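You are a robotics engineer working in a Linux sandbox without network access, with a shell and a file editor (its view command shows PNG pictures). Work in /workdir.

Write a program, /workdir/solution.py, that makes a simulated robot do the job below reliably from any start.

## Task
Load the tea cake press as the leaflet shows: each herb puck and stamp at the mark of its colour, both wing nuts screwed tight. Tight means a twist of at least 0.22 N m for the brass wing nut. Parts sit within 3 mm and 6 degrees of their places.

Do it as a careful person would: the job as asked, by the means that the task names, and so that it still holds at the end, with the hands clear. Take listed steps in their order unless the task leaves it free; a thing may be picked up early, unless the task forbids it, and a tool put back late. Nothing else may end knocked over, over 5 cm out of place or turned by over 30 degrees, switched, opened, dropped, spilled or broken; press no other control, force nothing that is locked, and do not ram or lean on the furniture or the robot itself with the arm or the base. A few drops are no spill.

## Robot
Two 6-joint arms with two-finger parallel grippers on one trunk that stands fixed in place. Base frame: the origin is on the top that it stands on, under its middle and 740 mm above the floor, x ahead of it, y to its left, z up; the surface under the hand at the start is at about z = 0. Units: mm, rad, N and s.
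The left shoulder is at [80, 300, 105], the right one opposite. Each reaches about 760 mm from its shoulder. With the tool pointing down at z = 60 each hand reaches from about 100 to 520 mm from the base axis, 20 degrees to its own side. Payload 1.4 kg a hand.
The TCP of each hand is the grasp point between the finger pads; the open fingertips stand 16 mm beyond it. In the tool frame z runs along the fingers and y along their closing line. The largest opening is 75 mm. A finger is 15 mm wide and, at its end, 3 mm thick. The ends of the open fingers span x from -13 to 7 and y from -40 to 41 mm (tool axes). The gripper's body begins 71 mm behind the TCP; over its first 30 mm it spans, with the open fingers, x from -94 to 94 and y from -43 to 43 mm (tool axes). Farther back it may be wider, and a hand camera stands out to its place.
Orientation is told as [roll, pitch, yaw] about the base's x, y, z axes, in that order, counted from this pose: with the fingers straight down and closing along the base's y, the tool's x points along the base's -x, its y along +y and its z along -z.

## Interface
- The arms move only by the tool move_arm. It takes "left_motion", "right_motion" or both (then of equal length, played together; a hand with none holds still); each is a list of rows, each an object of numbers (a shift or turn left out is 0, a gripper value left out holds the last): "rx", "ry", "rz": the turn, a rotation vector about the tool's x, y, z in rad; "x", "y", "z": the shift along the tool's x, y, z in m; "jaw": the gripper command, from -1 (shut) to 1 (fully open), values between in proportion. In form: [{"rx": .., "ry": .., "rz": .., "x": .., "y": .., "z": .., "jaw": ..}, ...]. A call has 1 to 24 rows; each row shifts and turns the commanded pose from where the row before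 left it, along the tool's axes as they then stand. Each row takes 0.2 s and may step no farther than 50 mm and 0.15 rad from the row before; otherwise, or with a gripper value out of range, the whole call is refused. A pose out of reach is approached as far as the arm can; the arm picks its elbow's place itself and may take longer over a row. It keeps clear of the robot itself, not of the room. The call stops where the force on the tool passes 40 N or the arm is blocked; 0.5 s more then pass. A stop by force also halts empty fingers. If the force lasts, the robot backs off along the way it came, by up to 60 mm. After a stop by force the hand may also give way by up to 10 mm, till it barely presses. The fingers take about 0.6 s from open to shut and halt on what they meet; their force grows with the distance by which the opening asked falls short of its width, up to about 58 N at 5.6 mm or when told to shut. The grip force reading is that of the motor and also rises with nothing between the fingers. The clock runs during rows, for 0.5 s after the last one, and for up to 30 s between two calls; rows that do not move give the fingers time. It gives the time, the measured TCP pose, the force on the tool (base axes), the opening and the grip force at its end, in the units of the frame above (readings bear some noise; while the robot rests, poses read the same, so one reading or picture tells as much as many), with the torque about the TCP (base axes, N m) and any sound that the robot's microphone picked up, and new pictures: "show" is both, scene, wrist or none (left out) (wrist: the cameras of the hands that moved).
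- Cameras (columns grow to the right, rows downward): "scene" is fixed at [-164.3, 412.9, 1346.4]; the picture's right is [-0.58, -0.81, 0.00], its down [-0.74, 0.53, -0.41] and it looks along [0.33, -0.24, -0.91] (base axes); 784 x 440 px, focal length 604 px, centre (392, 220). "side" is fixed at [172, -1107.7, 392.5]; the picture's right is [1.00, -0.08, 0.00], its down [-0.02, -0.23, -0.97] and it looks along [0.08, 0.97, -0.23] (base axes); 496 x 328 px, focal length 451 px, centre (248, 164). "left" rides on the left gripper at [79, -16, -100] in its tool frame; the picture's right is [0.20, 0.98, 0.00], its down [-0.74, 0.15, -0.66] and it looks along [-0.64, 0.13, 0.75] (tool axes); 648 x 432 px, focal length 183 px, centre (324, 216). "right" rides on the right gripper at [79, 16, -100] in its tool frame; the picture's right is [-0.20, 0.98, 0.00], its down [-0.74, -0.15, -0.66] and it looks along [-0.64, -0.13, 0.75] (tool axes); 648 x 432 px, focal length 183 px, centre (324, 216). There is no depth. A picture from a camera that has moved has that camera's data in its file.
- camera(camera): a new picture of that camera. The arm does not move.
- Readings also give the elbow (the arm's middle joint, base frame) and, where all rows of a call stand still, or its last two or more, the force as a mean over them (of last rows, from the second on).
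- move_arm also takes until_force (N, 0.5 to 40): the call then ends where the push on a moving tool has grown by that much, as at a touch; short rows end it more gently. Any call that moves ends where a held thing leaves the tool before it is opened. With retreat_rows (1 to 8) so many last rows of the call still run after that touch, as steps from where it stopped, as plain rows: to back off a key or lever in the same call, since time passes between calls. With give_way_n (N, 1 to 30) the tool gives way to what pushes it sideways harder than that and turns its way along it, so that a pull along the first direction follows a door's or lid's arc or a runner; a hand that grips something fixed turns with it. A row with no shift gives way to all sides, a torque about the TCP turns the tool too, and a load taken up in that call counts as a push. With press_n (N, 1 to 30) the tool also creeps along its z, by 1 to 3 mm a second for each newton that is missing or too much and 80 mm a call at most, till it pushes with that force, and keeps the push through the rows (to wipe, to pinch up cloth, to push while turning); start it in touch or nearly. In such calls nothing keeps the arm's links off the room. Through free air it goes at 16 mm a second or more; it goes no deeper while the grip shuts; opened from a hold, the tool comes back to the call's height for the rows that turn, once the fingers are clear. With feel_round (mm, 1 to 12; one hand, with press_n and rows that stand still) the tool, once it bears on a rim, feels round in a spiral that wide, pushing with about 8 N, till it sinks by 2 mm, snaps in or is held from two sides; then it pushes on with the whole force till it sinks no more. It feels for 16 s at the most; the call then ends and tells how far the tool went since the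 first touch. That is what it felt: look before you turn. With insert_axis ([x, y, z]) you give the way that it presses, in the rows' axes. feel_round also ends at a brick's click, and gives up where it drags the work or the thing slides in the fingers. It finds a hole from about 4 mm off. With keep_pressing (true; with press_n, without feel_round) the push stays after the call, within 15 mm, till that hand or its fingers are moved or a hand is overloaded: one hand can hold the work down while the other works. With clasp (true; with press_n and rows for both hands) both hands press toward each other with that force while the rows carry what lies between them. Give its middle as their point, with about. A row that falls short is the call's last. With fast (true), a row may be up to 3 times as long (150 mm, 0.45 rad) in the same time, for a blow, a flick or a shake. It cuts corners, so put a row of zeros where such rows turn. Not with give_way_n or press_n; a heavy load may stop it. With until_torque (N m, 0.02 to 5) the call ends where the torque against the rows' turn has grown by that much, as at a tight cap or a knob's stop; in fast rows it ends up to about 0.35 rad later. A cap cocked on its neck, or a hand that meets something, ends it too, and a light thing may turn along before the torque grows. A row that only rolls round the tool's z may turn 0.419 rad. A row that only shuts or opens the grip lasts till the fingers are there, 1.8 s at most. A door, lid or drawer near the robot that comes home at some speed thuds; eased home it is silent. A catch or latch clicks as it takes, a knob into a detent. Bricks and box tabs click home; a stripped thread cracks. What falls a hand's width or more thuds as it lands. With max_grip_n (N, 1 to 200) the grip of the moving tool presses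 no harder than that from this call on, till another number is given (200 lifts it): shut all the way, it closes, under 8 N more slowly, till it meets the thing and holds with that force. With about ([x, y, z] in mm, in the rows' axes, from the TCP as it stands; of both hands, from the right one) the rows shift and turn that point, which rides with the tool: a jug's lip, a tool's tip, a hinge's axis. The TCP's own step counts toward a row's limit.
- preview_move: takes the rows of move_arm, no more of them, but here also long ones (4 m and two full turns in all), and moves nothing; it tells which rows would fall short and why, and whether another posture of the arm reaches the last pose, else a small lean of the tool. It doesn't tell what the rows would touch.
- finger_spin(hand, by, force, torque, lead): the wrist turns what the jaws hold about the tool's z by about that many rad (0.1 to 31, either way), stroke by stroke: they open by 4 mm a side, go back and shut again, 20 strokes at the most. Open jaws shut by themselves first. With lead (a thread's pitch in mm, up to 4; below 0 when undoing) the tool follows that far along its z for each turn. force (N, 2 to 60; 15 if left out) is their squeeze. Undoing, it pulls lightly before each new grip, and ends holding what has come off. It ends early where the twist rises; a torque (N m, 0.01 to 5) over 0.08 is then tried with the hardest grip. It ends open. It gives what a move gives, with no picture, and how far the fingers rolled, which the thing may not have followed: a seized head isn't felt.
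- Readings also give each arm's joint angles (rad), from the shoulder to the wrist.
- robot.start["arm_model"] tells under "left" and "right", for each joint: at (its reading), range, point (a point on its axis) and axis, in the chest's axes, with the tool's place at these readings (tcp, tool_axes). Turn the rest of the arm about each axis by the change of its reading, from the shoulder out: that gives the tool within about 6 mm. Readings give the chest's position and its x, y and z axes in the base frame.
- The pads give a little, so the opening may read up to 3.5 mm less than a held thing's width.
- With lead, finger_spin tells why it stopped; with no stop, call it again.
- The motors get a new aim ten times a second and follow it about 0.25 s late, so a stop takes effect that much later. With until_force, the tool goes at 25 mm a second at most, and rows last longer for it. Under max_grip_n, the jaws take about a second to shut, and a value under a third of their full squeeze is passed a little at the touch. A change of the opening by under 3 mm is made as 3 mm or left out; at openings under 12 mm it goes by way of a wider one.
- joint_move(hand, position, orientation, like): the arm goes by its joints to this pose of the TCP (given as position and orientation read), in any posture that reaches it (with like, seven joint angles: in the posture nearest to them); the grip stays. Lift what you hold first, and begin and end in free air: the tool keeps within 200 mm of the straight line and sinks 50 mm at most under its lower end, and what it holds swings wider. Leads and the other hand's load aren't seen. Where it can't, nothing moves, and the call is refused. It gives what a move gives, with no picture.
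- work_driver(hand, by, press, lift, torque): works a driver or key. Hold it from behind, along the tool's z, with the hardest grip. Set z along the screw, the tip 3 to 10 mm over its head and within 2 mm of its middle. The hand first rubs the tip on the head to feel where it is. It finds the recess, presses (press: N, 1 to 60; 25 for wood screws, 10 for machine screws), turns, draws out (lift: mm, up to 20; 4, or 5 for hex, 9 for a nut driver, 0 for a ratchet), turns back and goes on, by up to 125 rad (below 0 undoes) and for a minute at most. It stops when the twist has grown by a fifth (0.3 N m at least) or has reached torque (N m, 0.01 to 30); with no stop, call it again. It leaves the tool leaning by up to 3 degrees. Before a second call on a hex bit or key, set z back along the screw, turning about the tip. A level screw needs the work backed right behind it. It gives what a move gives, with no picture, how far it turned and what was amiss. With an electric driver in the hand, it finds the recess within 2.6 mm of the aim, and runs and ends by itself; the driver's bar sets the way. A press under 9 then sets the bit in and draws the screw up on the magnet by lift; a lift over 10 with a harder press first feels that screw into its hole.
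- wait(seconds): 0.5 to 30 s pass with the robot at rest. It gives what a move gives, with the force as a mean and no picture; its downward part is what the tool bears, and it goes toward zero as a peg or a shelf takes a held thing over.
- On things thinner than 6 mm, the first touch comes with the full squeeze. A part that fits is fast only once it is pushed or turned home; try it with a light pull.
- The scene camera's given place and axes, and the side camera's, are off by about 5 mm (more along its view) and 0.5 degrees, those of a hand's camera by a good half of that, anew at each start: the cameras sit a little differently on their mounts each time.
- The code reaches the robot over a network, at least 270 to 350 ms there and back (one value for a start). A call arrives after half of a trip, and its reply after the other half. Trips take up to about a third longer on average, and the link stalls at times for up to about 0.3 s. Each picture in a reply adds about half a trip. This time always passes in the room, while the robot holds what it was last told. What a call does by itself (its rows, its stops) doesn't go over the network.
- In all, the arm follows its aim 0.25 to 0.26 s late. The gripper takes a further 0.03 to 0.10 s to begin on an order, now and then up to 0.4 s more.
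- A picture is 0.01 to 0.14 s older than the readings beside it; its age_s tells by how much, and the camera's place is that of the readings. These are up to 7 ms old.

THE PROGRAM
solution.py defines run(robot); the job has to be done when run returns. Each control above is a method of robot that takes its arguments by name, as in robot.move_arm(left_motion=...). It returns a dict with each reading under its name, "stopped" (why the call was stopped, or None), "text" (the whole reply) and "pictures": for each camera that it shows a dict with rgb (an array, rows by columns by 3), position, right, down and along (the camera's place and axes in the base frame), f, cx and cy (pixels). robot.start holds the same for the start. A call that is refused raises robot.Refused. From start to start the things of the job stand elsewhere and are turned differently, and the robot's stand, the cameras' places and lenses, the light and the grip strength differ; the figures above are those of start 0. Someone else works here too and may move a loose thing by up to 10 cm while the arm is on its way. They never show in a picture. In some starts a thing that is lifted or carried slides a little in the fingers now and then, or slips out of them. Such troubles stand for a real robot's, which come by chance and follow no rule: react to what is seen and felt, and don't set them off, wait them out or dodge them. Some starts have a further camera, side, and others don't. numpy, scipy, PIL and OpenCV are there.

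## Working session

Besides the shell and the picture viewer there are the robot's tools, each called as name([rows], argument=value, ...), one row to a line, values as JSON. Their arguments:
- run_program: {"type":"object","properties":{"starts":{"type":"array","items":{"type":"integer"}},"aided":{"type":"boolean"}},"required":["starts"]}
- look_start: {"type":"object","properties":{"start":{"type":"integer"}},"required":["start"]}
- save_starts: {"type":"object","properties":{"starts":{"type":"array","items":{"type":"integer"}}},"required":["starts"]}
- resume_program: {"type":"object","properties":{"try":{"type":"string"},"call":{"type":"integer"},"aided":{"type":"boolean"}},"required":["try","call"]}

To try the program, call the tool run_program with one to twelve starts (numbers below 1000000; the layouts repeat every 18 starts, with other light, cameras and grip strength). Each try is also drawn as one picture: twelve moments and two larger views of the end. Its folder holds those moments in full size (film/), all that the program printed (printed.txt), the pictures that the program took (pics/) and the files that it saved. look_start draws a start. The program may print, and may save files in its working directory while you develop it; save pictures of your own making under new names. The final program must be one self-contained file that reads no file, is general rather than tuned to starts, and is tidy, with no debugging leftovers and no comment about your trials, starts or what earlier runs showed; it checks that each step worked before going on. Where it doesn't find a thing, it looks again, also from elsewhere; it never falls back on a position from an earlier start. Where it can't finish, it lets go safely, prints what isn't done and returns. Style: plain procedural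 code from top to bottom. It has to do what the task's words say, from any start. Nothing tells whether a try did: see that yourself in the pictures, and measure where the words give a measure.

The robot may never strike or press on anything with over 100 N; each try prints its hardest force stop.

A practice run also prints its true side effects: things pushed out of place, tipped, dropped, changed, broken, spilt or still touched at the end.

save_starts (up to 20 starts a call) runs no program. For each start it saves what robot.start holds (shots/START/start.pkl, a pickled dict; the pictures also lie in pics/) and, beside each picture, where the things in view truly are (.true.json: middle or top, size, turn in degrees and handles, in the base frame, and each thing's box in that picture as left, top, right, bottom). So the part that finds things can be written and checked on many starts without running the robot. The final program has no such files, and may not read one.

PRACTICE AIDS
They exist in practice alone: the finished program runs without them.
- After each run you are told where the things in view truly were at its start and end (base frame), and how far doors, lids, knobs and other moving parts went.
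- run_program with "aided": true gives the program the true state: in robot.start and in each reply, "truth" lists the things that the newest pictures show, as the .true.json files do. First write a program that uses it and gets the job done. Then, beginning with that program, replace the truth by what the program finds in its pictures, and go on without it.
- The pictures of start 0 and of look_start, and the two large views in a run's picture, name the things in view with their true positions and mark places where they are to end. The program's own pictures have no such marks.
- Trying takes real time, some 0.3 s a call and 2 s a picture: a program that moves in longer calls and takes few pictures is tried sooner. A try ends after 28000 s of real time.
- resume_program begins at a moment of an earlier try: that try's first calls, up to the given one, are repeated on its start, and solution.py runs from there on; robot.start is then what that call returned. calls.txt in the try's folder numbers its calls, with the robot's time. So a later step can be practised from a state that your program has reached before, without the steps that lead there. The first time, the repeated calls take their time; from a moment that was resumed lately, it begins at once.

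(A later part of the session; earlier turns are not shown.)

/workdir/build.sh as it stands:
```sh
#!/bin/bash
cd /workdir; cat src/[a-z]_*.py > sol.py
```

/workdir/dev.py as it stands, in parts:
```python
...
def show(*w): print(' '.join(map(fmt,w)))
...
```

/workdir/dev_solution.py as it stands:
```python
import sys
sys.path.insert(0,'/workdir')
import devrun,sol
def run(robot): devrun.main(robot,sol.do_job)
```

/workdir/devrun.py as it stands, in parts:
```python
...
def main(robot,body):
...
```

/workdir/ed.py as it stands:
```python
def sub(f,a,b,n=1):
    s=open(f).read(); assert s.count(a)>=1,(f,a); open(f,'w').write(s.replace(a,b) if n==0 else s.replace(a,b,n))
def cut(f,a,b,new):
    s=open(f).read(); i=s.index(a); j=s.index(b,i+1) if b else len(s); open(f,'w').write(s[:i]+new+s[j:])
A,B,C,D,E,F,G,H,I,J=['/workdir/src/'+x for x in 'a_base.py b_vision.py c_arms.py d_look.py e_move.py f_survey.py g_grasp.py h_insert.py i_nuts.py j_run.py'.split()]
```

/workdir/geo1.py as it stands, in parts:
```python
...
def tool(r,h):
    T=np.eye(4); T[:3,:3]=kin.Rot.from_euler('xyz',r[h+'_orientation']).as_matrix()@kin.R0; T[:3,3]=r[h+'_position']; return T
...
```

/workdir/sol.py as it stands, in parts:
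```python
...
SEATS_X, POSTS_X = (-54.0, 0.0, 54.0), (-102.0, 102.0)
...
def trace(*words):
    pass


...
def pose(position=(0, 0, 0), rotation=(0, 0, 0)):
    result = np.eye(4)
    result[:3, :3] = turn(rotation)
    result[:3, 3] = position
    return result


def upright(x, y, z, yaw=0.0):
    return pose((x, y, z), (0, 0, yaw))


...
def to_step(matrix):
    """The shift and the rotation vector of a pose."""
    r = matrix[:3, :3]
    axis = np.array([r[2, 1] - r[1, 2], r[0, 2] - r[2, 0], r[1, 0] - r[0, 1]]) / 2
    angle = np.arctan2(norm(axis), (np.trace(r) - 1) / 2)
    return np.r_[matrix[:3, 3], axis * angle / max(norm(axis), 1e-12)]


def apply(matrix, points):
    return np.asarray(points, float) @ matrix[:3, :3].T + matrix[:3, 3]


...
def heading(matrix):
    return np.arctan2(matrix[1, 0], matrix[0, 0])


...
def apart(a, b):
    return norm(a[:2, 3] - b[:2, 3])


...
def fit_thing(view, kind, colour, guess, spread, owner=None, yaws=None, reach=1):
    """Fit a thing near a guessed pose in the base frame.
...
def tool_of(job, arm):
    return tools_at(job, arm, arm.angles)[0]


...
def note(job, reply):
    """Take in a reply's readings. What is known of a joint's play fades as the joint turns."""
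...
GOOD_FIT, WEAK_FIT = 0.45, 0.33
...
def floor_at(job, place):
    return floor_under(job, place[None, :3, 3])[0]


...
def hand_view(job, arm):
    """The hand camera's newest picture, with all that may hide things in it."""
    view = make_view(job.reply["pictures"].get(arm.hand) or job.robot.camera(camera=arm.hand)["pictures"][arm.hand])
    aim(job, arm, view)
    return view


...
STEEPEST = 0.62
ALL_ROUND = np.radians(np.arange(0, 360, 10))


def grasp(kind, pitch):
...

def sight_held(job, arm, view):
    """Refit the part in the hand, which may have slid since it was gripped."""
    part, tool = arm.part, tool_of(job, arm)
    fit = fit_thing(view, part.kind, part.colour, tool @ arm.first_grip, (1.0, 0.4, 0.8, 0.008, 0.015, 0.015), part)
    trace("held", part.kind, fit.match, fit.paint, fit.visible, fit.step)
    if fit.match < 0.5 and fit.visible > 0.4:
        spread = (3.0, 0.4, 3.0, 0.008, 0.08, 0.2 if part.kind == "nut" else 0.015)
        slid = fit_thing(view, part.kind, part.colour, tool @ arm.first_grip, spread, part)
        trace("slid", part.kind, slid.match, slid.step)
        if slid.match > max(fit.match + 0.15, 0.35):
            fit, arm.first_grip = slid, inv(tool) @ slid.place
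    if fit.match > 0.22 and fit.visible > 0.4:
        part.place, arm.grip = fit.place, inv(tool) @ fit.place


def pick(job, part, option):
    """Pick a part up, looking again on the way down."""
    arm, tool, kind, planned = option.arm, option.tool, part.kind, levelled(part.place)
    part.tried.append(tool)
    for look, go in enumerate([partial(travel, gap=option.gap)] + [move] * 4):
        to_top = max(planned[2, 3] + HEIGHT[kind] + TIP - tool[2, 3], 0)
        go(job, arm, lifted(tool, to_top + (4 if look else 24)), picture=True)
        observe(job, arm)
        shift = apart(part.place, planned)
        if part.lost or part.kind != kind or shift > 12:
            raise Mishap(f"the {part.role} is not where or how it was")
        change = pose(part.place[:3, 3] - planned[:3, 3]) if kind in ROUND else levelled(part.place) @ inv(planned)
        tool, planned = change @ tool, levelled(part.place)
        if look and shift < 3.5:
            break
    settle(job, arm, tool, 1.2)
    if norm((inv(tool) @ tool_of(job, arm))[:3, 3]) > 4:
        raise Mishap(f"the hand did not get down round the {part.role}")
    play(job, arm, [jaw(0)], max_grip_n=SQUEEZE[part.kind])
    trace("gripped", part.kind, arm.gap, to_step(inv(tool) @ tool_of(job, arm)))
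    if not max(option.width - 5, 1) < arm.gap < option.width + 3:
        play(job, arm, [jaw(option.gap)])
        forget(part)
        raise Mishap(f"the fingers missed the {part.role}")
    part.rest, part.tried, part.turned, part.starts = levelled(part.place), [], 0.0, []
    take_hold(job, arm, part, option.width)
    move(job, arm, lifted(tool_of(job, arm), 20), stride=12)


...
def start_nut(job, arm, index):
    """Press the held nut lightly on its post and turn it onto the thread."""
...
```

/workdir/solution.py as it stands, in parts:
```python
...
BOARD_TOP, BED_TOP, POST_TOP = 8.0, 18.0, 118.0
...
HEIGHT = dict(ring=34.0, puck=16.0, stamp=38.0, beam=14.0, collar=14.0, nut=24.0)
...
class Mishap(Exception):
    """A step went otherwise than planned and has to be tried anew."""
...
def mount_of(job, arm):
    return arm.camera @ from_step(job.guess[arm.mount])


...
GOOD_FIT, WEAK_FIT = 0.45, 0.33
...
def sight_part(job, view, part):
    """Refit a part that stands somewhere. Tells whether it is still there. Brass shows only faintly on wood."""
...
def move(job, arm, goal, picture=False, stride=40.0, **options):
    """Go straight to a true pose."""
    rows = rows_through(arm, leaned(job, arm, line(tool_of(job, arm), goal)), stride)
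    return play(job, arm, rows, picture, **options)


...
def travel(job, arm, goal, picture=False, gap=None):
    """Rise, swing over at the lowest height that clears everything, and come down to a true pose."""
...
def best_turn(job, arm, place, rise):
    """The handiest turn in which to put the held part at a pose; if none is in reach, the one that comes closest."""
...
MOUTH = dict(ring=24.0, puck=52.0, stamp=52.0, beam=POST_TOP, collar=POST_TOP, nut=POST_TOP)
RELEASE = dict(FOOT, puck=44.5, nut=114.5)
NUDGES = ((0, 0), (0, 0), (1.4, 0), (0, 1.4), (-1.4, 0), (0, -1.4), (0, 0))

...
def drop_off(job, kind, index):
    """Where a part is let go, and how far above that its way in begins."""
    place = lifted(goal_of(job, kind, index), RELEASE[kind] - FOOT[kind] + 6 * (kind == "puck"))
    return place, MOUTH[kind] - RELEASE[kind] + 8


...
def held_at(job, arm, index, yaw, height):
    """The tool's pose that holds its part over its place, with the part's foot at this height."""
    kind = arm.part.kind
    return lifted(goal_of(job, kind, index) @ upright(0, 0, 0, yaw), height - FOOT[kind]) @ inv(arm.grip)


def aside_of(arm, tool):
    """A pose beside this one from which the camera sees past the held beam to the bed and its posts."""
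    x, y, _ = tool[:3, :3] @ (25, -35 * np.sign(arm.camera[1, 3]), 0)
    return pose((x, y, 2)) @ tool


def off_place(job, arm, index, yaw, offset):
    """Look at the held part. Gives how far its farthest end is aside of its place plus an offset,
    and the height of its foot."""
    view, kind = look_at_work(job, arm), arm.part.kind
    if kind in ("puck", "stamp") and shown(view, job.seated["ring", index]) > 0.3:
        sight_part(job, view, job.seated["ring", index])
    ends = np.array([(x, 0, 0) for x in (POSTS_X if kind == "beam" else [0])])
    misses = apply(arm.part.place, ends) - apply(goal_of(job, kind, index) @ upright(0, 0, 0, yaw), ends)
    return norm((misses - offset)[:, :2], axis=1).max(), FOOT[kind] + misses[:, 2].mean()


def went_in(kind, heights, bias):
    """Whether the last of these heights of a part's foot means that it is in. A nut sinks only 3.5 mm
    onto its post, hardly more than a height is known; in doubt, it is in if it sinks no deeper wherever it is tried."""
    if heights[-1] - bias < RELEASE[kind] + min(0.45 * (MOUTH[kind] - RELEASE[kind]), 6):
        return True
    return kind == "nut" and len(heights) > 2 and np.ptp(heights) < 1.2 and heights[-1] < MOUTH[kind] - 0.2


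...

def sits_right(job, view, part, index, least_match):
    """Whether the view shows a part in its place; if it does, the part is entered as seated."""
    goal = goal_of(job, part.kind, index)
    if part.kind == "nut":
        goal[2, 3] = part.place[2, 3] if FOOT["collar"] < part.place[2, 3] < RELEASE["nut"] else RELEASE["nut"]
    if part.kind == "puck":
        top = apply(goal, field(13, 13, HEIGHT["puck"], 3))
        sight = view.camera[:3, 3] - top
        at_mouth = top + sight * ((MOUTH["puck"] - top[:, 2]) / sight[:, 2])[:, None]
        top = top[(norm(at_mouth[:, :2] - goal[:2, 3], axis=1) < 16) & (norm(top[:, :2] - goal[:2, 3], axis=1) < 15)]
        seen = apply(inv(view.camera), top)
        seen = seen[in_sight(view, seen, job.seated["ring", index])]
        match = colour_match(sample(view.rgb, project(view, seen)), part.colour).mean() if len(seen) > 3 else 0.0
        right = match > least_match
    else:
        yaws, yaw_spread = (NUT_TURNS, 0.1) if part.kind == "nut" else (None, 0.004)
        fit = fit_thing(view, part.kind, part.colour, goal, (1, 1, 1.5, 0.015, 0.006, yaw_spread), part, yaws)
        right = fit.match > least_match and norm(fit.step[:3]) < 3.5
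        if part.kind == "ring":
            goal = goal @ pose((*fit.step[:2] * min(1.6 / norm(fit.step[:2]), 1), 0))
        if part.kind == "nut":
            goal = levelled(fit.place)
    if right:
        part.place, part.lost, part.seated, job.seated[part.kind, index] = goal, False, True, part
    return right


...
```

View /workdir/v/a.png

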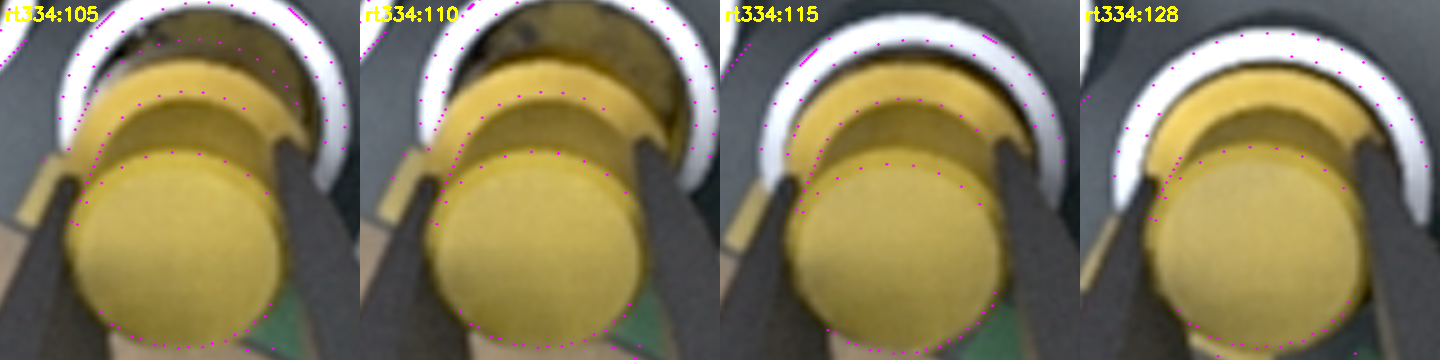

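```bash
cd /workdir && awk '$1>=94 && $1<=101' runs/042_start334/trace.txt | cut -c1-200 | grep -v landmark; cat > t_h2.py <<'E'
import sys,pickle,cv2,sol
from sol import *
from dev import *
def load(a,logs={}):
    run,n=a.split(':'); n=int(n)
    if run not in logs: logs[run]={r['call'][0]:r for r in pickle.load(open(f'runs/{run}/log.pkl','rb'))}
    by=logs[run]; r=dict(by[n]); r['pictures']={k:dict(q,rgb=cv2.imdecode(q['rgb'],1)) for k,q in r['pictures'].items()}
    job=pickle.loads(by[n+1]['job']); job.reply=r; before=pickle.loads(by[n]['job'])
    arm=[a for a in job.arms if a.hand in r['pictures']][0]
    return job,arm,hand_view(job,arm),[b for b in before.arms if b.hand==arm.hand][0]
if __name__=='__main__':
  for a in sys.argv[1:]:
    job,arm,v,b=load(a); part=arm.part; tool=tool_of(job,arm); res=[]
    for dz in (0,-3,-6,-9,-12):
      for dx in (-4,0,4):
        for p in (-0.2,-0.1,0,0.1,0.2):
            g=tool@b.first_grip@pose((dx,0,dz))@pose((0,0,26),(0,p,0))@pose((0,0,-26))
            f=fit_thing(v,part.kind,part.colour,g,(1.0,0.4,0.8,0.008,0.015,0.015),part)
            res.append((f.match,dz,dx,p,to_step(inv(tool@b.first_grip)@f.place)))
    print(a)
    for r in sorted(res,key=lambda r:-r[0])[:6]: show(*r)
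E
python t_h2.py 042_start334:102 042_start334:105 042_start334:110
```

```text
94 plans 3.02
95 > move_arm right 17  [307.5 -219.1 85.9] F [-0.1 0.1 0.4] Mz 0.02 gap 46.00 0.20 
95 part stamp yellow 0.77 0.96 1.00 [0.0 4.9 0.2 | 2.7 1.2 -3.8]
95 part collar None 0.89 1.00 1.00 [0.9 2.6 -0.8 | 0.2 0.1 -0.9]
95 part nut None 0.77 1.00 1.00 [-0.1 -0.3 -0.6 | -1.6 -1.2 0.8]
96 > move_arm right 2  [305.0 -216.2 65.8] F [0.7 -0.4 1.5] Mz 0.00 gap 46.00 0.10 
96 part stamp yellow 0.74 0.93 1.00 [-0.1 0.3 0.7 | 1.2 -0.3 -0.8]
96 part collar None 0.90 1.00 1.00 [-0.0 -0.0 0.2 | -0.0 0.2 -0.6]
96 part nut None 0.77 1.00 1.00 [0.0 -0.1 0.1 | -0.1 -0.1 -0.0]
97 > move_arm right 2  [303.0 -214.9 44.6] F [0.1 -0.1 0.9] Mz 0.01 gap 46.00 0.00 
98 > move_arm right 1  [303.7 -215.2 43.0] F [-2.2 -0.9 0.3] Mz -0.02 gap 46.00 0.00 
99 > move_arm right 1 {'max_grip_n': 40} [304.1 -215.3 42.8] F [1.3 -0.5 1.0] Mz -0.02 gap 25.90 33.10 
99 gripped stamp 25.90 [0.0 -0.0 0.8 | 0.1 0.0 0.1]
100 > move_arm right 2  [306.2 -215.0 60.2] F [2.5 1.2 -1.4] Mz -0.01 gap 25.90 32.90 
101 > move_arm left 20  [187.5 473.8 170.9] F [-1.2 -0.9 -1.3] Mz 0.00 gap 75.00 0.10 
042_start334:102
0.63 0 0 -0.10 [1.2 0.1 1.1 | -0.2 -3.9 0.0]
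0.63 0 -4 -0.10 [0.9 0.2 1.3 | -0.2 -3.6 -0.0]
0.61 0 4 0.10 [-0.2 -0.2 -1.9 | 0.1 2.8 -0.1]
0.61 -6 0 0 [0.6 -0.4 -3.5 | 0.5 2.0 0.0]
0.61 -3 4 0 [0.5 -0.3 -2.5 | 0.5 1.6 0.1]
0.59 -3 0 0 [0.4 -0.2 -2.3 | 0.6 1.5 0.1]
042_start334:105
0.57 0 0 -0.10 [1.3 -0.1 0.5 | -0.1 -4.0 0.1]
0.56 0 -4 -0.10 [1.0 -0.0 0.9 | -0.1 -3.6 0.1]
0.53 -6 4 -0.20 [9.4 -0.1 -5.3 | 0.2 -12.0 -0.0]
0.53 -3 0 -0.10 [1.9 -0.3 -2.0 | -0.0 -3.7 0.0]
0.52 -3 4 -0.20 [9.0 -0.0 -3.2 | 0.1 -12.6 -0.0]
0.51 -3 0 0 [0.5 -0.4 -2.5 | 0.6 1.1 -0.0]
042_start334:110
0.67 0 4 0 [1.2 -0.1 -0.4 | 0.3 -2.9 -0.0]
0.66 -3 0 -0.10 [1.9 -0.3 -1.9 | -0.1 -3.6 0.1]
0.66 0 0 -0.10 [1.5 -0.1 0.2 | -0.0 -4.1 0.1]
0.65 0 -4 -0.10 [1.2 -0.0 0.6 | 0.1 -3.9 0.1]
0.62 -3 4 0 [1.2 -0.6 -2.9 | 0.5 0.2 -0.1]
0.62 -3 0 0 [0.8 -0.4 -2.7 | 0.6 0.7 -0.1]
```

```bash
cd /workdir && grep -n "held stamp" runs/042_start334/trace.txt | cut -c1-100 | awk 'NR<3 || NR>30' | head -20; python t_crop.py 042_start334:102 042_start334:129 042_start334:142 042_start334:143 042_start334:95 042_start334:96 042_start333:100 2>&1 | tail -3
```

```text
298:88 held stamp 0.46 0.27 0.47 [0.4 0.4 0.4 | -0.1 0.4 0.0]
303:89 held stamp 0.32 0.34 0.41 [0.5 0.2 0.2 | -0.1 0.2 -0.0]
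489:129 held stamp 0.60 0.77 0.60 [0.9 -0.2 0.3 | 0.2 -0.1 -0.1]
517:141 held stamp 0.53 0.63 0.68 [-0.3 0.2 -1.8 | 0.0 0.6 0.0]
522:142 held stamp 0.54 0.66 0.68 [-0.6 0.2 -1.6 | -0.1 1.7 0.1]
527:143 held stamp 0.54 0.66 0.59 [-1.1 0.2 -0.5 | -0.0 0.8 -0.0]
533:144 held stamp 0.53 0.63 0.68 [-0.4 0.2 -1.8 | -0.1 1.6 0.0]
538:145 held stamp 0.60 0.64 0.68 [-0.3 0.2 -1.9 | -0.2 1.4 0.1]
543:146 held stamp 0.55 0.63 0.68 [-0.3 0.2 -1.9 | -0.1 1.6 0.0]
548:147 held stamp 0.31 0.78 0.32 [-0.3 0.1 -1.8 | 0.0 1.3 -0.0]
578:159 held stamp 0.52 0.98 0.70 [-0.8 0.1 -0.8 | 0.2 -2.4 0.0]
583:160 held stamp 0.55 0.98 0.70 [-0.7 0.0 -0.9 | 0.2 -2.4 0.0]
588:161 held stamp 0.29 0.98 0.42 [-0.9 0.0 -1.1 | -0.0 -0.5 -0.0]
```

View /workdir/v/a.png

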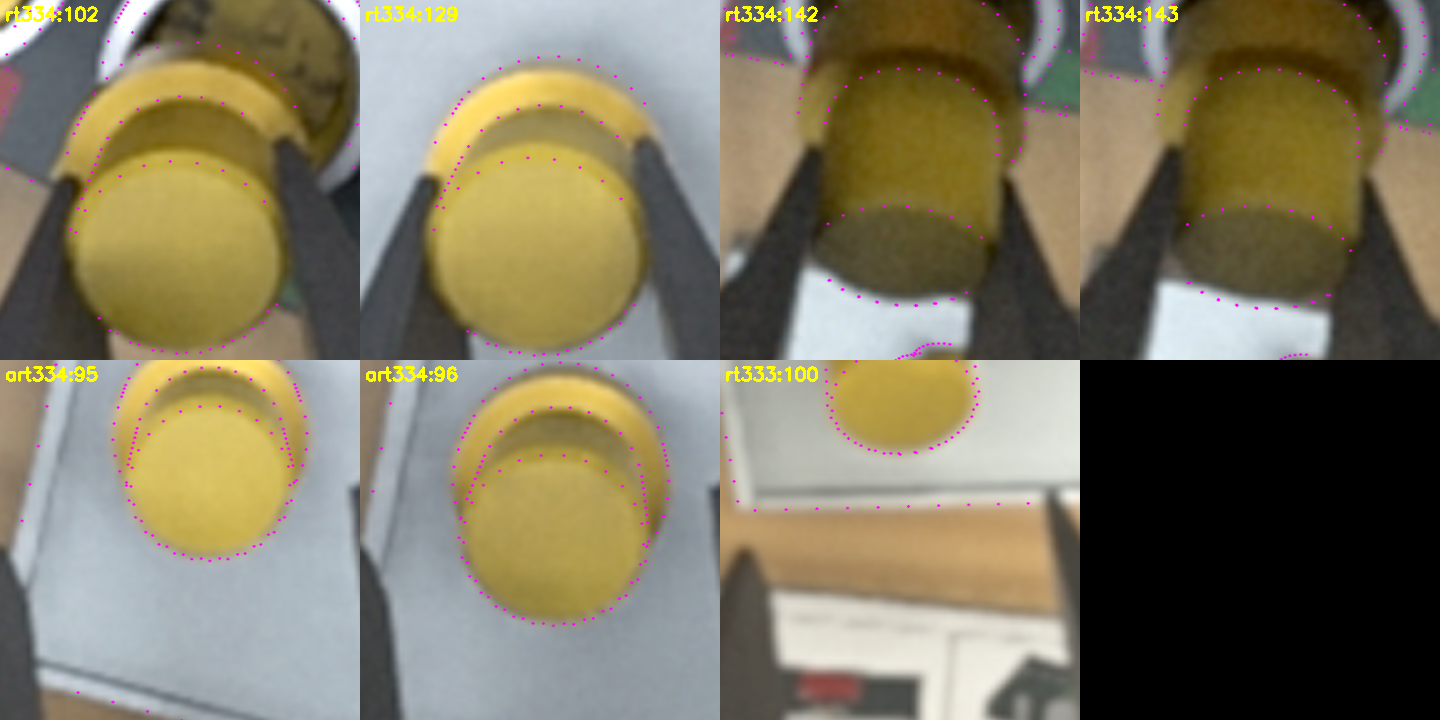

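```bash
cd /workdir && cat > t_ring.py <<'E'
import sys,pickle,sol,glob
from sol import *
from dev import *
for run in sorted(glob.glob(sys.argv[1])):
    L=pickle.load(open(run+'/log.pkl','rb')); out=[]; last={}
    for r in L:
        if 'job' not in r: continue
        job=pickle.loads(r['job'])
        for i in range(3):
            p=job.seated.get(('ring',i))
            if p is None: continue
            s=to_step(inv(job.bed.place@pose((SEATS_X[i],0,18)))@p.place@upright(0,0,0,heading(job.bed.place)-heading(p.place)))
            top=apply(inv(job.bed.place@pose((SEATS_X[i],0,18)))@p.place,(0,0,34))-(0,0,34)
            if len(sys.argv)>2 and norm(s-last.get(i,0))>0.2: show(r['call'][0],i,s,'top',top)
            last[i]=s; out.append((norm(s[:2]),norm(top[:2]),abs(s[2]),np.degrees(norm(s[3:5]))))
    show(run,np.max(out,axis=0))
E
python t_ring.py 'runs/042_start334' v; python t_ring.py 'runs/042_*'
```

```text
16 0 [0.3 -0.1 0.0 | 0.0 0.0 -0.0] top [0.3 -0.1 0.0]
30 1 [0.2 -0.0 0.0 | 0.0 0.0 0.0] top [0.2 -0.0 0.0]
43 2 [0.6 0.2 0.0 | 0.0 0.0 0.0] top [0.6 0.2 0.0]
51 0 [-0.1 -0.4 -0.1 | 0.2 0.5 -0.0] top [0.2 -0.5 -0.1]
52 0 [0.3 -0.6 -0.5 | -0.1 0.3 0.0] top [0.5 -0.5 -0.5]
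66 1 [0.6 0.0 -0.5 | -0.2 -0.3 -0.0] top [0.5 0.1 -0.5]
67 1 [1.0 -0.3 -0.7 | -0.5 -0.4 -0.0] top [0.8 -0.0 -0.7]
76 2 [1.3 0.1 -0.6 | 0.1 -0.6 0.0] top [1.0 0.0 -0.6]
77 2 [1.7 0.2 -0.9 | 0.3 -0.9 0.0] top [1.2 0.0 -0.9]
78 2 [2.3 0.1 -0.8 | -0.1 -0.7 -0.0] top [1.9 0.1 -0.8]
103 1 [1.1 -1.4 -0.5 | -2.2 -0.4 -0.0] top [0.8 -0.1 -0.5]
104 1 [1.4 -2.7 0.0 | -4.3 -0.9 -0.0] top [0.9 -0.2 -0.1]
106 1 [1.4 -2.7 0.4 | -4.6 -0.7 -0.0] top [1.0 -0.0 0.3]
107 1 [1.1 -3.3 0.4 | -5.7 -0.4 -0.0] top [0.8 0.0 0.2]
108 1 [0.9 -3.9 0.9 | -6.6 -0.0 -0.0] top [0.9 0.0 0.7]
109 1 [0.7 -4.5 1.3 | -7.7 0.3 -0.0] top [0.9 0.1 1.0]
110 1 [0.5 -5.2 1.5 | -9.0 0.8 -0.0] top [1.0 0.1 1.1]
111 1 [0.4 -5.4 1.6 | -9.5 0.7 -0.0] top [0.9 0.2 1.2]
113 1 [0.1 -5.7 2.0 | -10.1 1.4 -0.0] top [1.0 0.3 1.5]
114 1 [0.4 -5.5 2.1 | -9.7 0.9 -0.1] top [0.9 0.3 1.6]
115 1 [0.3 -5.4 1.7 | -9.7 0.9 -0.1] top [0.8 0.3 1.2]
116 1 [1.2 -6.6 2.1 | -10.2 -0.9 -0.3] top [0.7 -0.6 1.6]
119 1 [0.6 -6.0 1.9 | -9.5 -0.0 -0.3] top [0.6 -0.4 1.4]
120 1 [0.6 -5.9 1.6 | -9.4 0.0 -0.3] top [0.6 -0.4 1.2]
123 1 [-0.0 -4.9 1.2 | -9.1 0.2 -0.3] top [0.1 0.5 0.8]
125 1 [0.0 -4.9 1.0 | -8.7 0.2 -0.3] top [0.2 0.3 0.6]
127 1 [-0.1 -4.5 0.9 | -8.4 0.3 -0.2] top [0.1 0.5 0.5]
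129 1 [0.2 -5.2 1.3 | -8.0 0.2 -0.2] top [0.3 -0.5 1.0]
142 1 [0.6 -5.4 0.7 | -7.5 0.5 -0.2] top [0.9 -0.9 0.4]
143 1 [0.6 -5.3 0.4 | -6.8 0.7 -0.1] top [1.0 -1.3 0.1]
144 1 [0.7 -4.8 0.2 | -6.1 0.8 -0.1] top [1.2 -1.2 0.0]
145 1 [0.7 -4.0 0.1 | -5.1 0.9 -0.1] top [1.2 -1.0 -0.1]
146 1 [1.0 -3.0 -0.2 | -3.6 0.4 -0.0] top [1.3 -0.9 -0.3]
147 1 [1.2 -2.3 -0.3 | -2.4 0.1 -0.0] top [1.3 -0.8 -0.3]
148 1 [1.0 -2.1 -0.4 | -2.0 0.4 -0.0] top [1.3 -0.9 -0.4]
160 2 [2.8 0.2 -1.4 | -0.1 -0.9 -0.0] top [2.3 0.2 -1.4]
161 2 [2.8 0.3 -1.1 | 0.0 -1.2 0.0] top [2.2 0.2 -1.1]
runs/042_start334 [6.9 2.3 2.2 10.5]
runs/042_start153 [1.9 1.3 1.8 1.5]
runs/042_start20 [2.3 1.6 1.7 1.4]
runs/042_start308 [2.9 1.7 1.5 3.8]
runs/042_start312 [2.7 1.5 1.4 2.3]
runs/042_start316 [2.7 1.9 1.0 2.5]
runs/042_start330 [2.2 1.4 1.1 1.5]
runs/042_start331 [3.0 2.4 1.6 2.3]
runs/042_start332 [2.5 1.6 0.9 1.5]
runs/042_start333 [2.0 1.2 1.2 1.5]
runs/042_start334 [6.9 2.3 2.2 10.5]
runs/042_start335 [2.4 1.6 1.4 1.3]
runs/042_start39 [3.0 2.7 1.8 1.3]
```

```bash
cd /workdir && cat > t_pt.py <<'E'
import sys,pickle,sol,glob,collections
from sol import *
from dev import *
S=collections.defaultdict(list)
for run in sorted(glob.glob(sys.argv[1])):
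    L=pickle.load(open(run+'/log.pkl','rb')); tr=open(run+'/trace.txt').read().split('\n')
    ns=[int(l.split()[0]) for l in tr if ' gripped ' in l]
    by={r['call'][0]:r for r in L}
    for n in ns:
        job=pickle.loads(by[n]['job']); a=[a for a in job.arms if a.hand+'_motion' in by[n]['call'][2]][0]
        t=tool_of(job,a); p=min((p for p in job.parts if not p.lost),key=lambda p:apart(p.place,t))
        held=[l for l in tr if ' held ' in l and int(l.split()[0])>n][:1]
        S[p.kind].append((np.degrees(np.arccos(p.place[2,2])),p.place[2,3]-floor_at(job,p.place)))
for k,v in S.items(): v=np.array(v); show(k,len(v),'tilt',np.percentile(v[:,0],[50,90,100]),'z',np.percentile(v[:,1],[0,10,50,90,100]))
E
python t_pt.py 'runs/04[12]_*'
```

```text
ring 60 tilt [0.4 0.7 1.5] z [-1.9 -1.4 -0.7 -0.1 1.2]
puck 60 tilt [1.9 2.7 3.6] z [-2.1 -1.4 -0.9 -0.5 0.4]
stamp 66 tilt [2.7 3.6 4.1] z [-3.1 -1.8 -0.6 0.7 1.2]
beam 20 tilt [0.8 1.3 1.4] z [-2.0 -1.6 -0.3 0.2 0.3]
collar 50 tilt [0.5 0.9 1.3] z [-2.4 -1.7 -1.2 -0.1 1.4]
nut 59 tilt [0.7 1.4 2.9] z [-1.7 -0.9 -0.3 0.4 1.4]
nut tilted by 90 degrees 2 tilt [1.9 3.1 3.4] z [-1.7 -1.6 -1.3 -1.0 -1.0]
nut tilted by 140 degrees 1 tilt [11.7 11.7 11.7] z [-0.5 -0.5 -0.5 -0.5 -0.5]
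```

```bash
cd /workdir && awk '$1>=203 && $1<=216' runs/042_start308/trace.txt | cut -c1-200 | grep -v landmark; echo; awk '$1>=57 && $1<=66' runs/042_start333/trace.txt | cut -c1-200 | grep -v landmark; grep -i -A3 "moved\|someone" runs/042_start308/printed.txt runs/042_start333/printed.txt | head
```

```text
204 > move_arm right 24  [192.9 -458.0 171.1] F [2.0 -1.5 1.2] Mz 0.01 gap 32.70 0.10 
205 > move_arm right 1  [192.9 -457.9 171.1] F [0.8 -1.1 1.1] Mz -0.05 gap 32.70 0.00 
206 > move_arm left 24  [170.8 45.7 108.6] F [-0.3 0.0 1.5] Mz -0.02 gap 39.50 0.10 
207 > move_arm left 3  [169.9 44.4 67.2] F [-0.1 0.4 0.5] Mz 0.00 gap 39.50 0.00 
207 part nut None 0.01 0.01 1.00 [0.8 -1.1 -0.2 | 0.0 -0.1 -0.2]
207 candidate nut None 0.75 0.99 1.00 [143.7 98.8 0.2] True True
207 candidate nut tilted by 180 degrees None 0.51 0.90 1.00 [146.1 99.1 -4.7] False False
207 candidate nut tilted by 140 degrees None 0.40 0.87 1.00 [135.2 91.0 -4.3] False False
207 candidate nut None 0.21 0.88 0.88 [253.3 -31.8 7.7] False False
207 candidate nut tilted by 140 degrees None 0.22 0.96 0.71 [243.6 -36.7 7.4] False False
207 MISHAP the nut is not where or how it was
208 > move_arm left 3  [170.3 44.6 124.5] F [0.4 0.3 -1.1] Mz 0.03 gap 39.50 0.00 
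209 plans 1.93
210 > move_arm left 24  [140.3 95.1 174.3] F [-1.1 1.8 -1.2] Mz -0.02 gap 39.50 0.00 
211 > move_arm left 7  [143.0 96.2 68.0] F [0.2 -2.8 0.8] Mz 0.07 gap 39.50 0.10 
211 part nut None 0.02 0.05 1.00 [-1.0 -1.8 -0.2 | 0.1 -0.0 -0.2]
211 form {'nut tilted by 90 degrees': np.float64(0.03), 'nut tilted by 140 degrees': np.float64(0.02), 'nut tilted by 180 degrees': np.float64(0.01)}
211 candidate nut None 0.56 1.00 0.88 [126.8 136.6 0.0] True True
211 candidate nut tilted by 180 degrees None 0.44 0.86 0.97 [125.1 134.2 -4.9] False False
211 MISHAP the nut is not where or how it was
212 > move_arm left 2  [142.3 97.8 128.3] F [0.6 1.4 -1.8] Mz -0.03 gap 39.50 0.00 
213 plans 1.94
214 > move_arm left 9  [128.5 135.7 65.0] F [-0.5 0.2 0.4] Mz 0.03 gap 39.50 0.00 
214 part nut None 0.35 1.00 1.00 [0.5 -0.8 -0.3 | -0.3 -0.2 0.6]
214 form {'nut tilted by 90 degrees': np.float64(0.1), 'nut tilted by 140 degrees': np.float64(0.1), 'nut tilted by 180 degrees': np.float64(0.27)}
215 > move_arm left 2  [127.1 131.5 48.1] F [0.7 0.3 0.8] Mz 0.00 gap 39.50 0.00 
215 part nut None 0.30 1.00 1.00 [-0.2 0.7 0.2 | 0.0 -0.2 -0.1]
215 form {'nut tilted by 90 degrees': np.float64(0.07), 'nut tilted by 140 degrees': np.float64(0.12), 'nut tilted by 180 degrees': np.float64(0.2)}
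216 > move_arm left 2  [125.7 133.1 21.4] F [0.7 -1.1 1.3] Mz -0.01 gap 39.50 0.00 

57 > move_arm left 3 {'until_force': 12} [292.8 134.2 69.5] F [-1.1 0.5 0.9] Mz -0.03 gap 32.80 5.30 
57 held puck 0.24 0.90 0.24 [-0.1 0.1 -0.1 | 0.0 -0.1 -0.0]
57 ERR [-0.0 0.0 20.5 | 0.0 0.3 0.1]
57 inserted 0.05 0.03 [0.0 0.0 0.0]
58 > move_arm left 1  [292.8 132.9 69.2] F [-1.8 0.3 1.6] Mz -0.05 gap 41.50 0.00 
59 > move_arm left 3  [293.1 133.1 100.6] F [0.6 -0.4 -0.9] Mz -0.01 gap 41.80 0.20 
59 sits puck 0.95 73
59 STEP placing puck 2 135.90
59 plans 0.64
60 > move_arm left 22  [286.8 567.5 69.0] F [0.2 -0.3 0.9] Mz 0.00 gap 52.80 0.00 
60 part puck yellow 0.05 0.00 1.00 [3.6 -2.6 -0.2 | 0.0 -0.0 0.0]
60 part puck green 0.94 0.81 1.00 [-0.3 -1.4 0.6 | 1.0 -0.6 1.3]
60 part beam None 0.78 1.00 0.56 [-3.2 -0.1 -0.2 | 2.9 -1.4 0.6]
60 candidate puck yellow 0.88 0.95 1.00 [261.4 549.4 7.9] True True
60 candidate puck tilted by 90 degrees yellow 0.37 0.94 1.00 [260.8 543.1 8.4] False False
60 candidate puck yellow 0.24 0.59 1.00 [263.3 555.3 6.9] False False
60 candidate puck tilted by 90 degrees yellow 0.22 0.83 0.99 [265.7 551.3 8.6] False False
60 MISHAP the puck is not where or how it was
61 > move_arm left 3  [288.0 564.3 126.5] F [-1.2 -0.6 -1.7] Mz -0.04 gap 52.80 0.10 
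61 plans 0.64
62 > move_arm left 5  [267.4 569.5 69.0] F [-0.2 -0.9 0.7] Mz -0.01 gap 52.80 0.10 
62 part puck yellow 0.02 0.00 1.00 [-2.4 -1.8 -0.3 | -0.0 -0.1 -0.2]
62 form {'puck tilted by 90 degrees': np.float64(0.04)}
62 part puck green 0.93 0.81 1.00 [-0.1 0.4 -0.3 | 0.3 -0.3 -0.4]
62 candidate puck yellow 0.82 0.98 1.00 [215.1 558.5 7.7] True True
62 candidate puck yellow 0.32 1.00 1.00 [214.8 553.5 9.3] False False
62 candidate puck tilted by 90 degrees yellow 0.40 0.90 1.00 [217.6 551.5 10.4] False False
62 candidate puck tilted by 90 degrees yellow 0.30 0.91 1.00 [218.4 555.5 8.8] False False
62 MISHAP the puck is not where or how it was
63 > move_arm left 3  [268.5 569.2 127.1] F [2.6 3.0 0.4] Mz 0.02 gap 52.80 0.00 
63 plans 0.76
64 > move_arm left 6  [216.0 581.9 71.5] F [0.4 -0.1 0.3] Mz -0.05 gap 52.80 0.10 
64 part puck yellow 0.81 1.00 1.00 [0.4 0.1 -0.7 | -0.4 0.3 0.7]
64 part puck green 0.94 0.79 1.00 [0.4 -0.3 0.0 | -0.0 0.5 -1.1]
65 > move_arm left 2  [218.3 582.6 49.1] F [-0.3 -0.2 0.1] Mz -0.01 gap 52.80 0.00 
65 part puck yellow 0.71 0.98 1.00 [-0.1 -0.2 0.5 | -0.1 -0.3 -2.1]
65 part puck green 0.89 0.75 1.00 [0.0 -0.3 0.3 | -0.1 0.6 -1.5]
66 > move_arm left 1  [218.3 581.5 36.7] F [0.5 0.0 1.0] Mz -0.02 gap 52.80 0.10 
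```

```bash
cd /workdir && cp -r src v/src_v2 && python - <<'E'
from ed import *
cut(G,'def sight_held','def pick(','''def sight_held(job, arm, view):
    """Refit the part in the hand, which may have slid or swivelled since it was gripped."""
    part, tool = arm.part, tool_of(job, arm)

    def refit(slide=(0, 0, 0), spread=(1.0, 0.4, 0.8, 0.008, 0.015, 0.015)):
        return fit_thing(view, part.kind, part.colour, tool @ arm.first_grip @ pose(slide), spread, part)

    fit = refit()
    trace("held", part.kind, fit.match, fit.paint, fit.visible, fit.step)
    if fit.visible < 0.4:
        return
    if fit.match < 0.5:
        swivelled = refit(spread=(3.0, 0.4, 3.0, 0.008, 0.08, 0.2 if part.kind == "nut" else 0.015))
        other = max([refit(slide) for slide in SLIDES] + [swivelled], key=lambda each: each.match)
        trace("slid", part.kind, other.match, to_step(inv(tool @ arm.first_grip) @ other.place))
        if other.match > max(fit.match + 0.15, WEAK_FIT):
            fit, arm.first_grip = other, inv(tool) @ other.place
    if fit.match > WEAK_FIT and norm(fit.step[:3]) > 3:
        arm.first_grip = inv(tool) @ fit.place
    if fit.match > 0.22:
        part.place, arm.grip = fit.place, inv(tool) @ fit.place


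''')
sub(G,'''ALL_ROUND = np.radians(np.arange(0, 360, 10))
''','''ALL_ROUND = np.radians(np.arange(0, 360, 10))
SLIDES = ((0, 0, -3), (0, 0, -6), (0, 0, -9), (0, 0, -12), (-4, 0, 0), (4, 0, 0))
''')
E
./build.sh; cat > t_h3.py <<'E'
import sys,pickle,cv2,sol,glob,time
from sol import *
from dev import *
from multiprocessing import Pool
def one(run):
    cv2.setNumThreads(1)
    by={r['call'][0]:r for r in pickle.load(open(f'{run}/log.pkl','rb'))}; tr=open(run+'/trace.txt').read().split('\n'); out=[]; cnt=0; t=0
    for n in sorted({int(l.split()[0]) for l in tr if ' slid ' in l}):
        r=dict(by[n])
        if not r['pictures']: continue
        r['pictures']={k:dict(q,rgb=cv2.imdecode(q['rgb'],1)) for k,q in r['pictures'].items()}
        job=pickle.loads(by[n+1]['job']); job.reply=r; before=pickle.loads(by[n]['job'])
        arm=[a for a in job.arms if a.hand in r['pictures']][0]; b=[b for b in before.arms if b.hand==arm.hand][0]
        if arm.part is None: continue
        old=to_step(inv(b.first_grip)@arm.first_grip); arm.first_grip=b.first_grip; arm.grip=b.grip
        v=hand_view(job,arm); log=[]; sol.trace=lambda *w: log.append(w); t0=time.process_time(); sight_held(job,arm,v); t+=time.process_time()-t0; cnt+=1
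        new=to_step(inv(b.first_grip)@arm.first_grip)
        if norm(old)>1e-6 or norm(new)>1e-6: out.append(' '.join(map(fmt,(run[5:],n,arm.part.kind,log[0][2],log[1][2] if len(log)>1 else '-','old',old if norm(old)>1e-6 else '-','new',new if norm(new)>1e-6 else '-'))))
    return out,cnt,t
with Pool(2) as p:
    R=p.map(one,sorted(glob.glob(sys.argv[1])))
for o,c,t in R: print('\n'.join(o)) if o else 0
print(sum(r[1] for r in R),sum(r[2] for r in R))
E
OMP_NUM_THREADS=1 python t_h3.py 'runs/04[12]_*'
```

```text
041_start20 137 stamp 0.41 0.68 old [-0.4 -0.4 -0.6 | -0.1 5.9 -0.0] new [-0.4 -0.4 -0.6 | -0.1 5.9 -0.0]
041_start20 182 beam 0.30 0.59 old - new [-0.1 0.5 -1.2 | 0.9 -1.5 -0.4]
041_start58 167 beam 0.34 0.53 old - new [-0.7 -0.1 -0.7 | -0.2 -1.4 0.3]
042_start153 16 ring 0.41 0.43 old - new [-0.8 -0.1 -3.5 | 0.2 -1.0 -0.0]
042_start153 17 ring 0.37 0.40 old - new [-0.7 -0.1 -3.5 | 0.1 -1.0 -0.0]
042_start153 18 ring 0.36 0.37 old - new [-0.6 -0.1 -3.7 | 0.2 -1.2 0.0]
042_start153 136 beam 0.28 0.61 old [-0.2 -0.7 -4.1 | -0.3 1.6 -0.2] new [-0.4 0.5 -8.5 | 0.4 1.6 -0.3]
042_start312 62 puck 0.29 0.50 old [0.9 -0.0 -4.4 | -0.0 -0.3 0.0] new [1.7 0.1 -5.3 | -0.0 0.1 0.0]
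042_start334 118 stamp 0.49 0.72 old [1.7 -0.2 -1.0 | -0.3 -3.8 0.1] new [1.8 -0.2 -1.0 | -0.3 -3.9 0.1]
042_start334 291 nut 0.12 0.37 old - new [-1.5 -0.0 -10.0 | -0.3 0.3 -0.1]
042_start334 292 nut 0.11 0.45 old - new [-1.7 -0.3 -9.9 | -0.4 0.1 0.1]
042_start334 293 nut 0.11 0.44 old - new [-1.5 -0.2 -9.6 | -0.4 -0.2 -0.1]
042_start334 294 nut 0.07 0.52 old - new [-1.1 0.0 -9.8 | -0.1 -0.3 -0.1]
042_start334 295 nut 0.11 0.49 old - new [-1.1 -0.0 -9.9 | -0.2 0.2 -0.2]
042_start334 296 nut 0.13 0.49 old - new [-1.1 0.1 -9.8 | 0.0 -0.0 -0.2]
042_start334 297 nut 0.09 0.53 old - new [-1.3 -0.0 -9.6 | -0.1 0.1 -0.2]
042_start334 298 nut 0.13 0.51 old [-1.6 0.1 -9.3 | -0.1 0.0 -0.5] new [-1.2 0.1 -9.6 | 0.2 -0.0 -0.1]
042_start39 84 stamp 0.48 0.65 old [1.4 -0.3 -1.0 | 0.0 4.6 -0.0] new [1.4 -0.3 -1.0 | 0.0 4.6 -0.0]
042_start39 213 nut 0.35 0.35 old - new [-4.0 0.4 -1.1 | -0.0 -0.8 -0.3]
042_start39 214 nut 0.10 0.37 old - new [-5.3 0.2 -0.1 | -0.1 -0.1 -0.1]
042_start39 215 nut 0.11 0.37 old - new [-2.4 0.5 -2.8 | -0.2 -1.3 1.0]
042_start39 216 nut 0.11 0.37 old - new [-5.1 -0.0 -0.1 | 0.0 -0.3 0.8]
042_start39 217 nut 0.50 0.50 old - new [-4.0 0.2 -1.2 | -0.1 -1.4 0.5]
449 64.73817690899998
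```

```bash
cd /workdir && awk '$1>=135 && $1<=143' runs/042_start153/trace.txt | cut -c1-170 | grep -v landmark; python - <<'E'
from ed import *
cut(H,'def went_in','def sits_right','''def push_down(job, arm, index, yaw, offset, depth, force):
    """Line the held part up over its place plus an offset, and slide it down by up to this depth below the mouth."""
    kind = arm.part.kind
    for _ in range(3):
        hover = held_at(job, arm, index, yaw, MOUTH[kind] + (6 if kind == "beam" else 4))
        move(job, arm, pose(offset) @ hover, picture=True)
        if off_place(job, arm, index, yaw, offset)[0] < 0.8:
            break
    if job.bed.missed:
        raise Mishap("the press bed is not where it was")
    home = held_at(job, arm, index, yaw, MOUTH[kind] - depth)
    move(job, arm, pose(offset) @ home, picture=True, stride=8, until_force=force)


def misjudgement(job, arm, height):
    """The camera's error along its line of sight, if the held part seems this high while it rests on the mouth."""
    sight = (tool_of(job, arm) @ mount_of(job, arm) - arm.part.place)[:3, 3]
    return sight / sight[2] * (0.6, 0.6, 1) * (height - MOUTH[arm.part.kind])


def slide_in(job, arm, index, yaw):
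    """Push the held part down at one spot after another till it is home. Tells whether it is."""
    kind, heights, bias = arm.part.kind, [], np.zeros(3)
    depth = MOUTH[kind] - RELEASE[kind]
    for nudge in NUDGES:
        grip = arm.first_grip
        push_down(job, arm, index, yaw, bias + (*nudge, 0), depth + 2, 20 if heights and kind != "puck" else 12)
        aside, height = off_place(job, arm, index, yaw, bias)
        trace("inserted", aside, height - RELEASE[kind], bias)
        if aside < 4.5 and height - bias[2] < RELEASE[kind] + min(0.45 * depth, 6):
            return True
        heights = [height] + heights * (arm.first_grip is grip)
        bias = misjudgement(job, arm, max(heights)) * (abs(max(heights) - MOUTH[kind]) < 6)
    return False


def slide_on(job, arm, index, yaw):
    """Push the held nut down at one spot after another till it is on its post. Tells whether it is.
    It sinks only 3.5 mm, hardly more than a height is known, so the post's top is felt first."""
    grip, bias = None, np.zeros(3)
    for nudge in NUDGES:
        if arm.first_grip is not grip:
            push_down(job, arm, index, yaw, np.r_[6 * held_at(job, arm, index, yaw, 0)[:2, 1], 0], 5, 20)
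            top, tool = off_place(job, arm, index, yaw, np.zeros(3))[1], tool_of(job, arm)
            grip, bias = arm.first_grip, misjudgement(job, arm, top)
            trace("gauged", top - POST_TOP, bias)
        push_down(job, arm, index, yaw, bias + (*nudge, 0), 7, 20)
        aside, height = off_place(job, arm, index, yaw, bias)
        trace("inserted", aside, height - RELEASE["nut"], "sunk", top - height, tool[2, 3] - tool_of(job, arm)[2, 3])
        if aside < 4.5 and min(top - height, tool[2, 3] - tool_of(job, arm)[2, 3]) > 2:
            return True
    return False


def insert(job, arm, index):
    """Carry the held part to its place and put it in."""
    kind = arm.part.kind
    yaw = best_turn(job, arm, *drop_off(job, kind, index))
    over = held_at(job, arm, index, yaw, MOUTH[kind] + 14)
    travel(job, arm, aside_of(arm, over) if kind == "beam" else over, picture=True)
    off_place(job, arm, index, yaw, np.zeros(3))
    if not (slide_on if kind == "nut" else slide_in)(job, arm, index, yaw):
        raise Mishap(f"the {kind} did not go in")


''')
sub(H,'''        sight_part(job, view, job.seated["ring", index])
''','''        sits_right(job, view, job.seated["ring", index], index, GOOD_FIT)
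''')
sub(H,'''            goal = goal @ pose((*fit.step[:2] * min(1.6 / norm(fit.step[:2]), 1), 0))
''','''            shift = apply(inv(goal) @ fit.place, (0, 0, HEIGHT["ring"]))[:2]
            goal = goal @ pose((*shift * min(RING_PLAY / norm(shift), 1), 0))
''')
sub(H,'''NUDGES =''','''RING_PLAY = 2.0
NUDGES =''')
E
./build.sh; cp dev_solution.py solution.py; grep -n "STEP screwing" runs/042_start{39,334,20,312}/trace.txt; cat tr.sh
```

```text
135 > move_arm left 24  [207.7 183.4 158.3] F [2.6 -1.0 -0.6] Mz -0.02 gap 27.30 51.00 
136 > move_arm left 1  [207.9 183.8 157.7] F [1.6 -0.3 -0.8] Mz 0.04 gap 27.30 50.90 
136 held beam 0.28 0.00 0.65 [0.2 -1.2 -1.6 | -0.1 0.1 -0.5]
136 slid beam 0.59 [-0.2 -0.7 -4.1 | -0.3 1.6 -0.2]
136 ERR [-23.5 32.7 53.5 | -0.2 1.1 -0.1]
137 > move_arm left 3  [222.4 146.3 150.9] F [-0.1 1.0 -3.3] Mz -0.02 gap 27.30 51.00 
137 held beam 0.58 0.80 0.65 [0.0 -0.1 0.2 | -0.2 -0.1 -0.0]
137 ERR [-1.6 0.6 45.8 | -0.2 0.3 -0.4]
138 > move_arm left 2  [223.8 145.3 151.4] F [-1.8 0.9 -2.6] Mz -0.01 gap 27.30 51.60 
138 held beam 0.57 0.73 0.65 [0.0 -0.1 0.1 | -0.2 -0.2 -0.1]
138 ERR [0.2 0.2 46.0 | 0.3 -0.3 0.0]
139 > move_arm left 9 {'until_force': 12} [224.8 144.4 106.6] F [0.1 0.0 2.5] Mz -0.01 gap 27.30 51.20 stopped in row 9 (left hand): the force on the tool changed by as m
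139 held beam 0.50 0.97 0.48 [0.0 0.4 -1.3 | -0.1 0.9 0.4]
139 slid beam 0.52 [-0.5 0.3 -1.1 | -0.0 0.9 0.4]
139 ERR [1.0 0.3 1.1 | -0.5 0.8 0.4]
139 inserted 1.37 1.14 [0.0 0.0 0.0]
140 > move_arm left 1  [224.8 144.3 106.8] F [0.1 -0.1 0.0] Mz 0.00 gap 35.30 0.00 
141 > move_arm left 3  [226.0 145.3 153.0] F [-0.4 0.7 -1.9] Mz 0.04 gap 35.30 0.10 
141 sits beam 0.53 0.78 [-1.3 -0.5 2.9 | -1.6 -0.2 0.1]
141 STEP placing collar 1 331.60
141 plans 4.58
142 > move_arm left 14  [195.7 -109.4 70.3] F [-0.3 -0.7 0.3] Mz 0.01 gap 40.30 0.00 
142 part collar None 0.73 1.00 1.00 [-0.1 1.4 0.3 | -0.1 0.8 -0.1]
142 part nut None 0.62 0.91 1.00 [-2.6 -1.0 -1.0 | -0.0 -0.1 -0.6]
142 part nut None 0.55 0.87 1.00 [-2.0 -1.1 -1.3 | -0.1 0.2 -0.7]
143 > move_arm left 2  [197.4 -112.9 50.7] F [-0.3 0.1 0.9] Mz -0.02 gap 40.30 0.00 
143 part collar None 0.71 1.00 1.00 [-0.6 0.0 0.6 | -0.3 0.3 0.0]
143 part nut None 0.61 0.90 1.00 [-0.3 0.0 0.1 | 0.0 -0.0 -0.0]
143 part nut None 0.58 0.91 1.00 [-0.2 0.2 -0.4 | -0.6 0.0 0.4]
runs/042_start39/trace.txt:653:186 STEP screwing on nut 1 413.60
runs/042_start39/trace.txt:807:285 STEP screwing on nut 2 632.90
runs/042_start334/trace.txt:722:206 STEP screwing on nut 1 452.00
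runs/042_start334/trace.txt:842:284 STEP screwing on nut 2 642.60
runs/042_start20/trace.txt:570:179 STEP screwing on nut 1 377.60
runs/042_start20/trace.txt:722:274 STEP screwing on nut 2 599.00
runs/042_start312/trace.txt:592:178 STEP screwing on nut 1 439.90
runs/042_start312/trace.txt:765:279 STEP screwing on nut 2 679.70
#!/bin/bash
# tr.sh run from to [extra filter]
grep -v "candidate\| part \|${4:-XXXX}" runs/$1/trace.txt | awk -v a=$2 -v b=$3 '$1>=a && $1<=b' | sed "s/move_arm //; s/np.float64//g; s/the force on the tool changed.*/FORCE/; s/stopped in row/stop/" | cut -c1-${W:-165}
```

```bash
cd /workdir && python - <<'E'
from ed import *
sub(G,'''        other = max([refit(slide) for slide in SLIDES] + [swivelled], key=lambda each: each.match)
''','''        other = max([refit(slide) for slide in SLIDES] + [swivelled],
                    key=lambda each: each.match - 0.01 * norm((each.place - fit.place)[:3, 3]))
''')
E
./build.sh; cat > x_nut.py <<'E'
import sys
sys.path.insert(0,'/workdir')
import devrun,sol,dev
from sol import *
def body(job):
    arm=[a for a in job.arms if a.part is not None][0]
    note(job,job.reply); index=int(('nut',0) in job.seated)
    insert(job,arm,index); start_nut(job,arm,index); print('started')
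def run(robot): devrun.main(robot,body)
E
cp x_nut.py solution.py; echo "042_start39 304" > resume.txt; ./tr.sh 042_start334 284 292 landmark
```

```text
284 > left 10 {'fast': True} [176.4 180.4 127.2] F [-1.0 1.0 -0.7] Mz -0.02 gap 59.80 0.00 
284 nut 0.40 [0.4 -0.0 -0.2 | 0.0 -0.0 2.2] [-101.3 -0.7 106.6] 11.65 8.74
284 STEP screwing on nut 2 642.60
284 plans 1.62
285 > left 21  [299.0 -20.8 73.7] F [1.8 -2.2 0.5] Mz 0.00 gap 38.90 0.00 
286 > left 2  [302.5 -22.0 56.5] F [-1.2 0.5 1.0] Mz 0.02 gap 38.90 0.00 
287 > left 2  [303.2 -19.4 27.8] F [0.0 -0.2 0.5] Mz -0.02 gap 38.90 0.10 
288 > left 1  [302.9 -19.5 28.3] F [-0.9 0.9 -0.6] Mz -0.04 gap 38.90 0.00 
289 > left 1 {'max_grip_n': 58} [302.7 -19.9 28.2] F [1.3 0.1 0.4] Mz 0.00 gap 18.40 56.20 
289 gripped nut 18.40 [0.3 -0.0 0.9 | -0.1 -0.2 -0.3]
290 > left 2  [303.2 -19.9 47.0] F [-0.8 -0.4 -1.6] Mz 0.05 gap 18.40 56.00 
291 > left 16  [382.4 163.2 151.3] F [2.2 -1.4 0.0] Mz 0.04 gap 18.30 56.20 
291 held nut 0.12 0.36 0.64 [1.1 0.9 0.9 | -0.2 0.2 -0.2]
291 slid nut 0.11 [0.0 0.7 2.1 | -0.2 2.2 -2.7]
291 ERR [0.3 0.8 25.5 | 0.5 0.2 0.2]
292 > left 2  [382.3 161.6 144.7] F [2.9 -1.0 5.1] Mz -0.01 gap 18.30 55.70 
292 held nut 0.11 0.26 0.64 [1.2 0.7 1.2 | -0.1 0.4 -0.5]
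292 slid nut 0.11 [-0.6 -0.0 4.0 | -0.0 0.2 -4.6]
292 ERR [1.7 -0.8 19.6 | 0.5 -0.7 -0.1]
```

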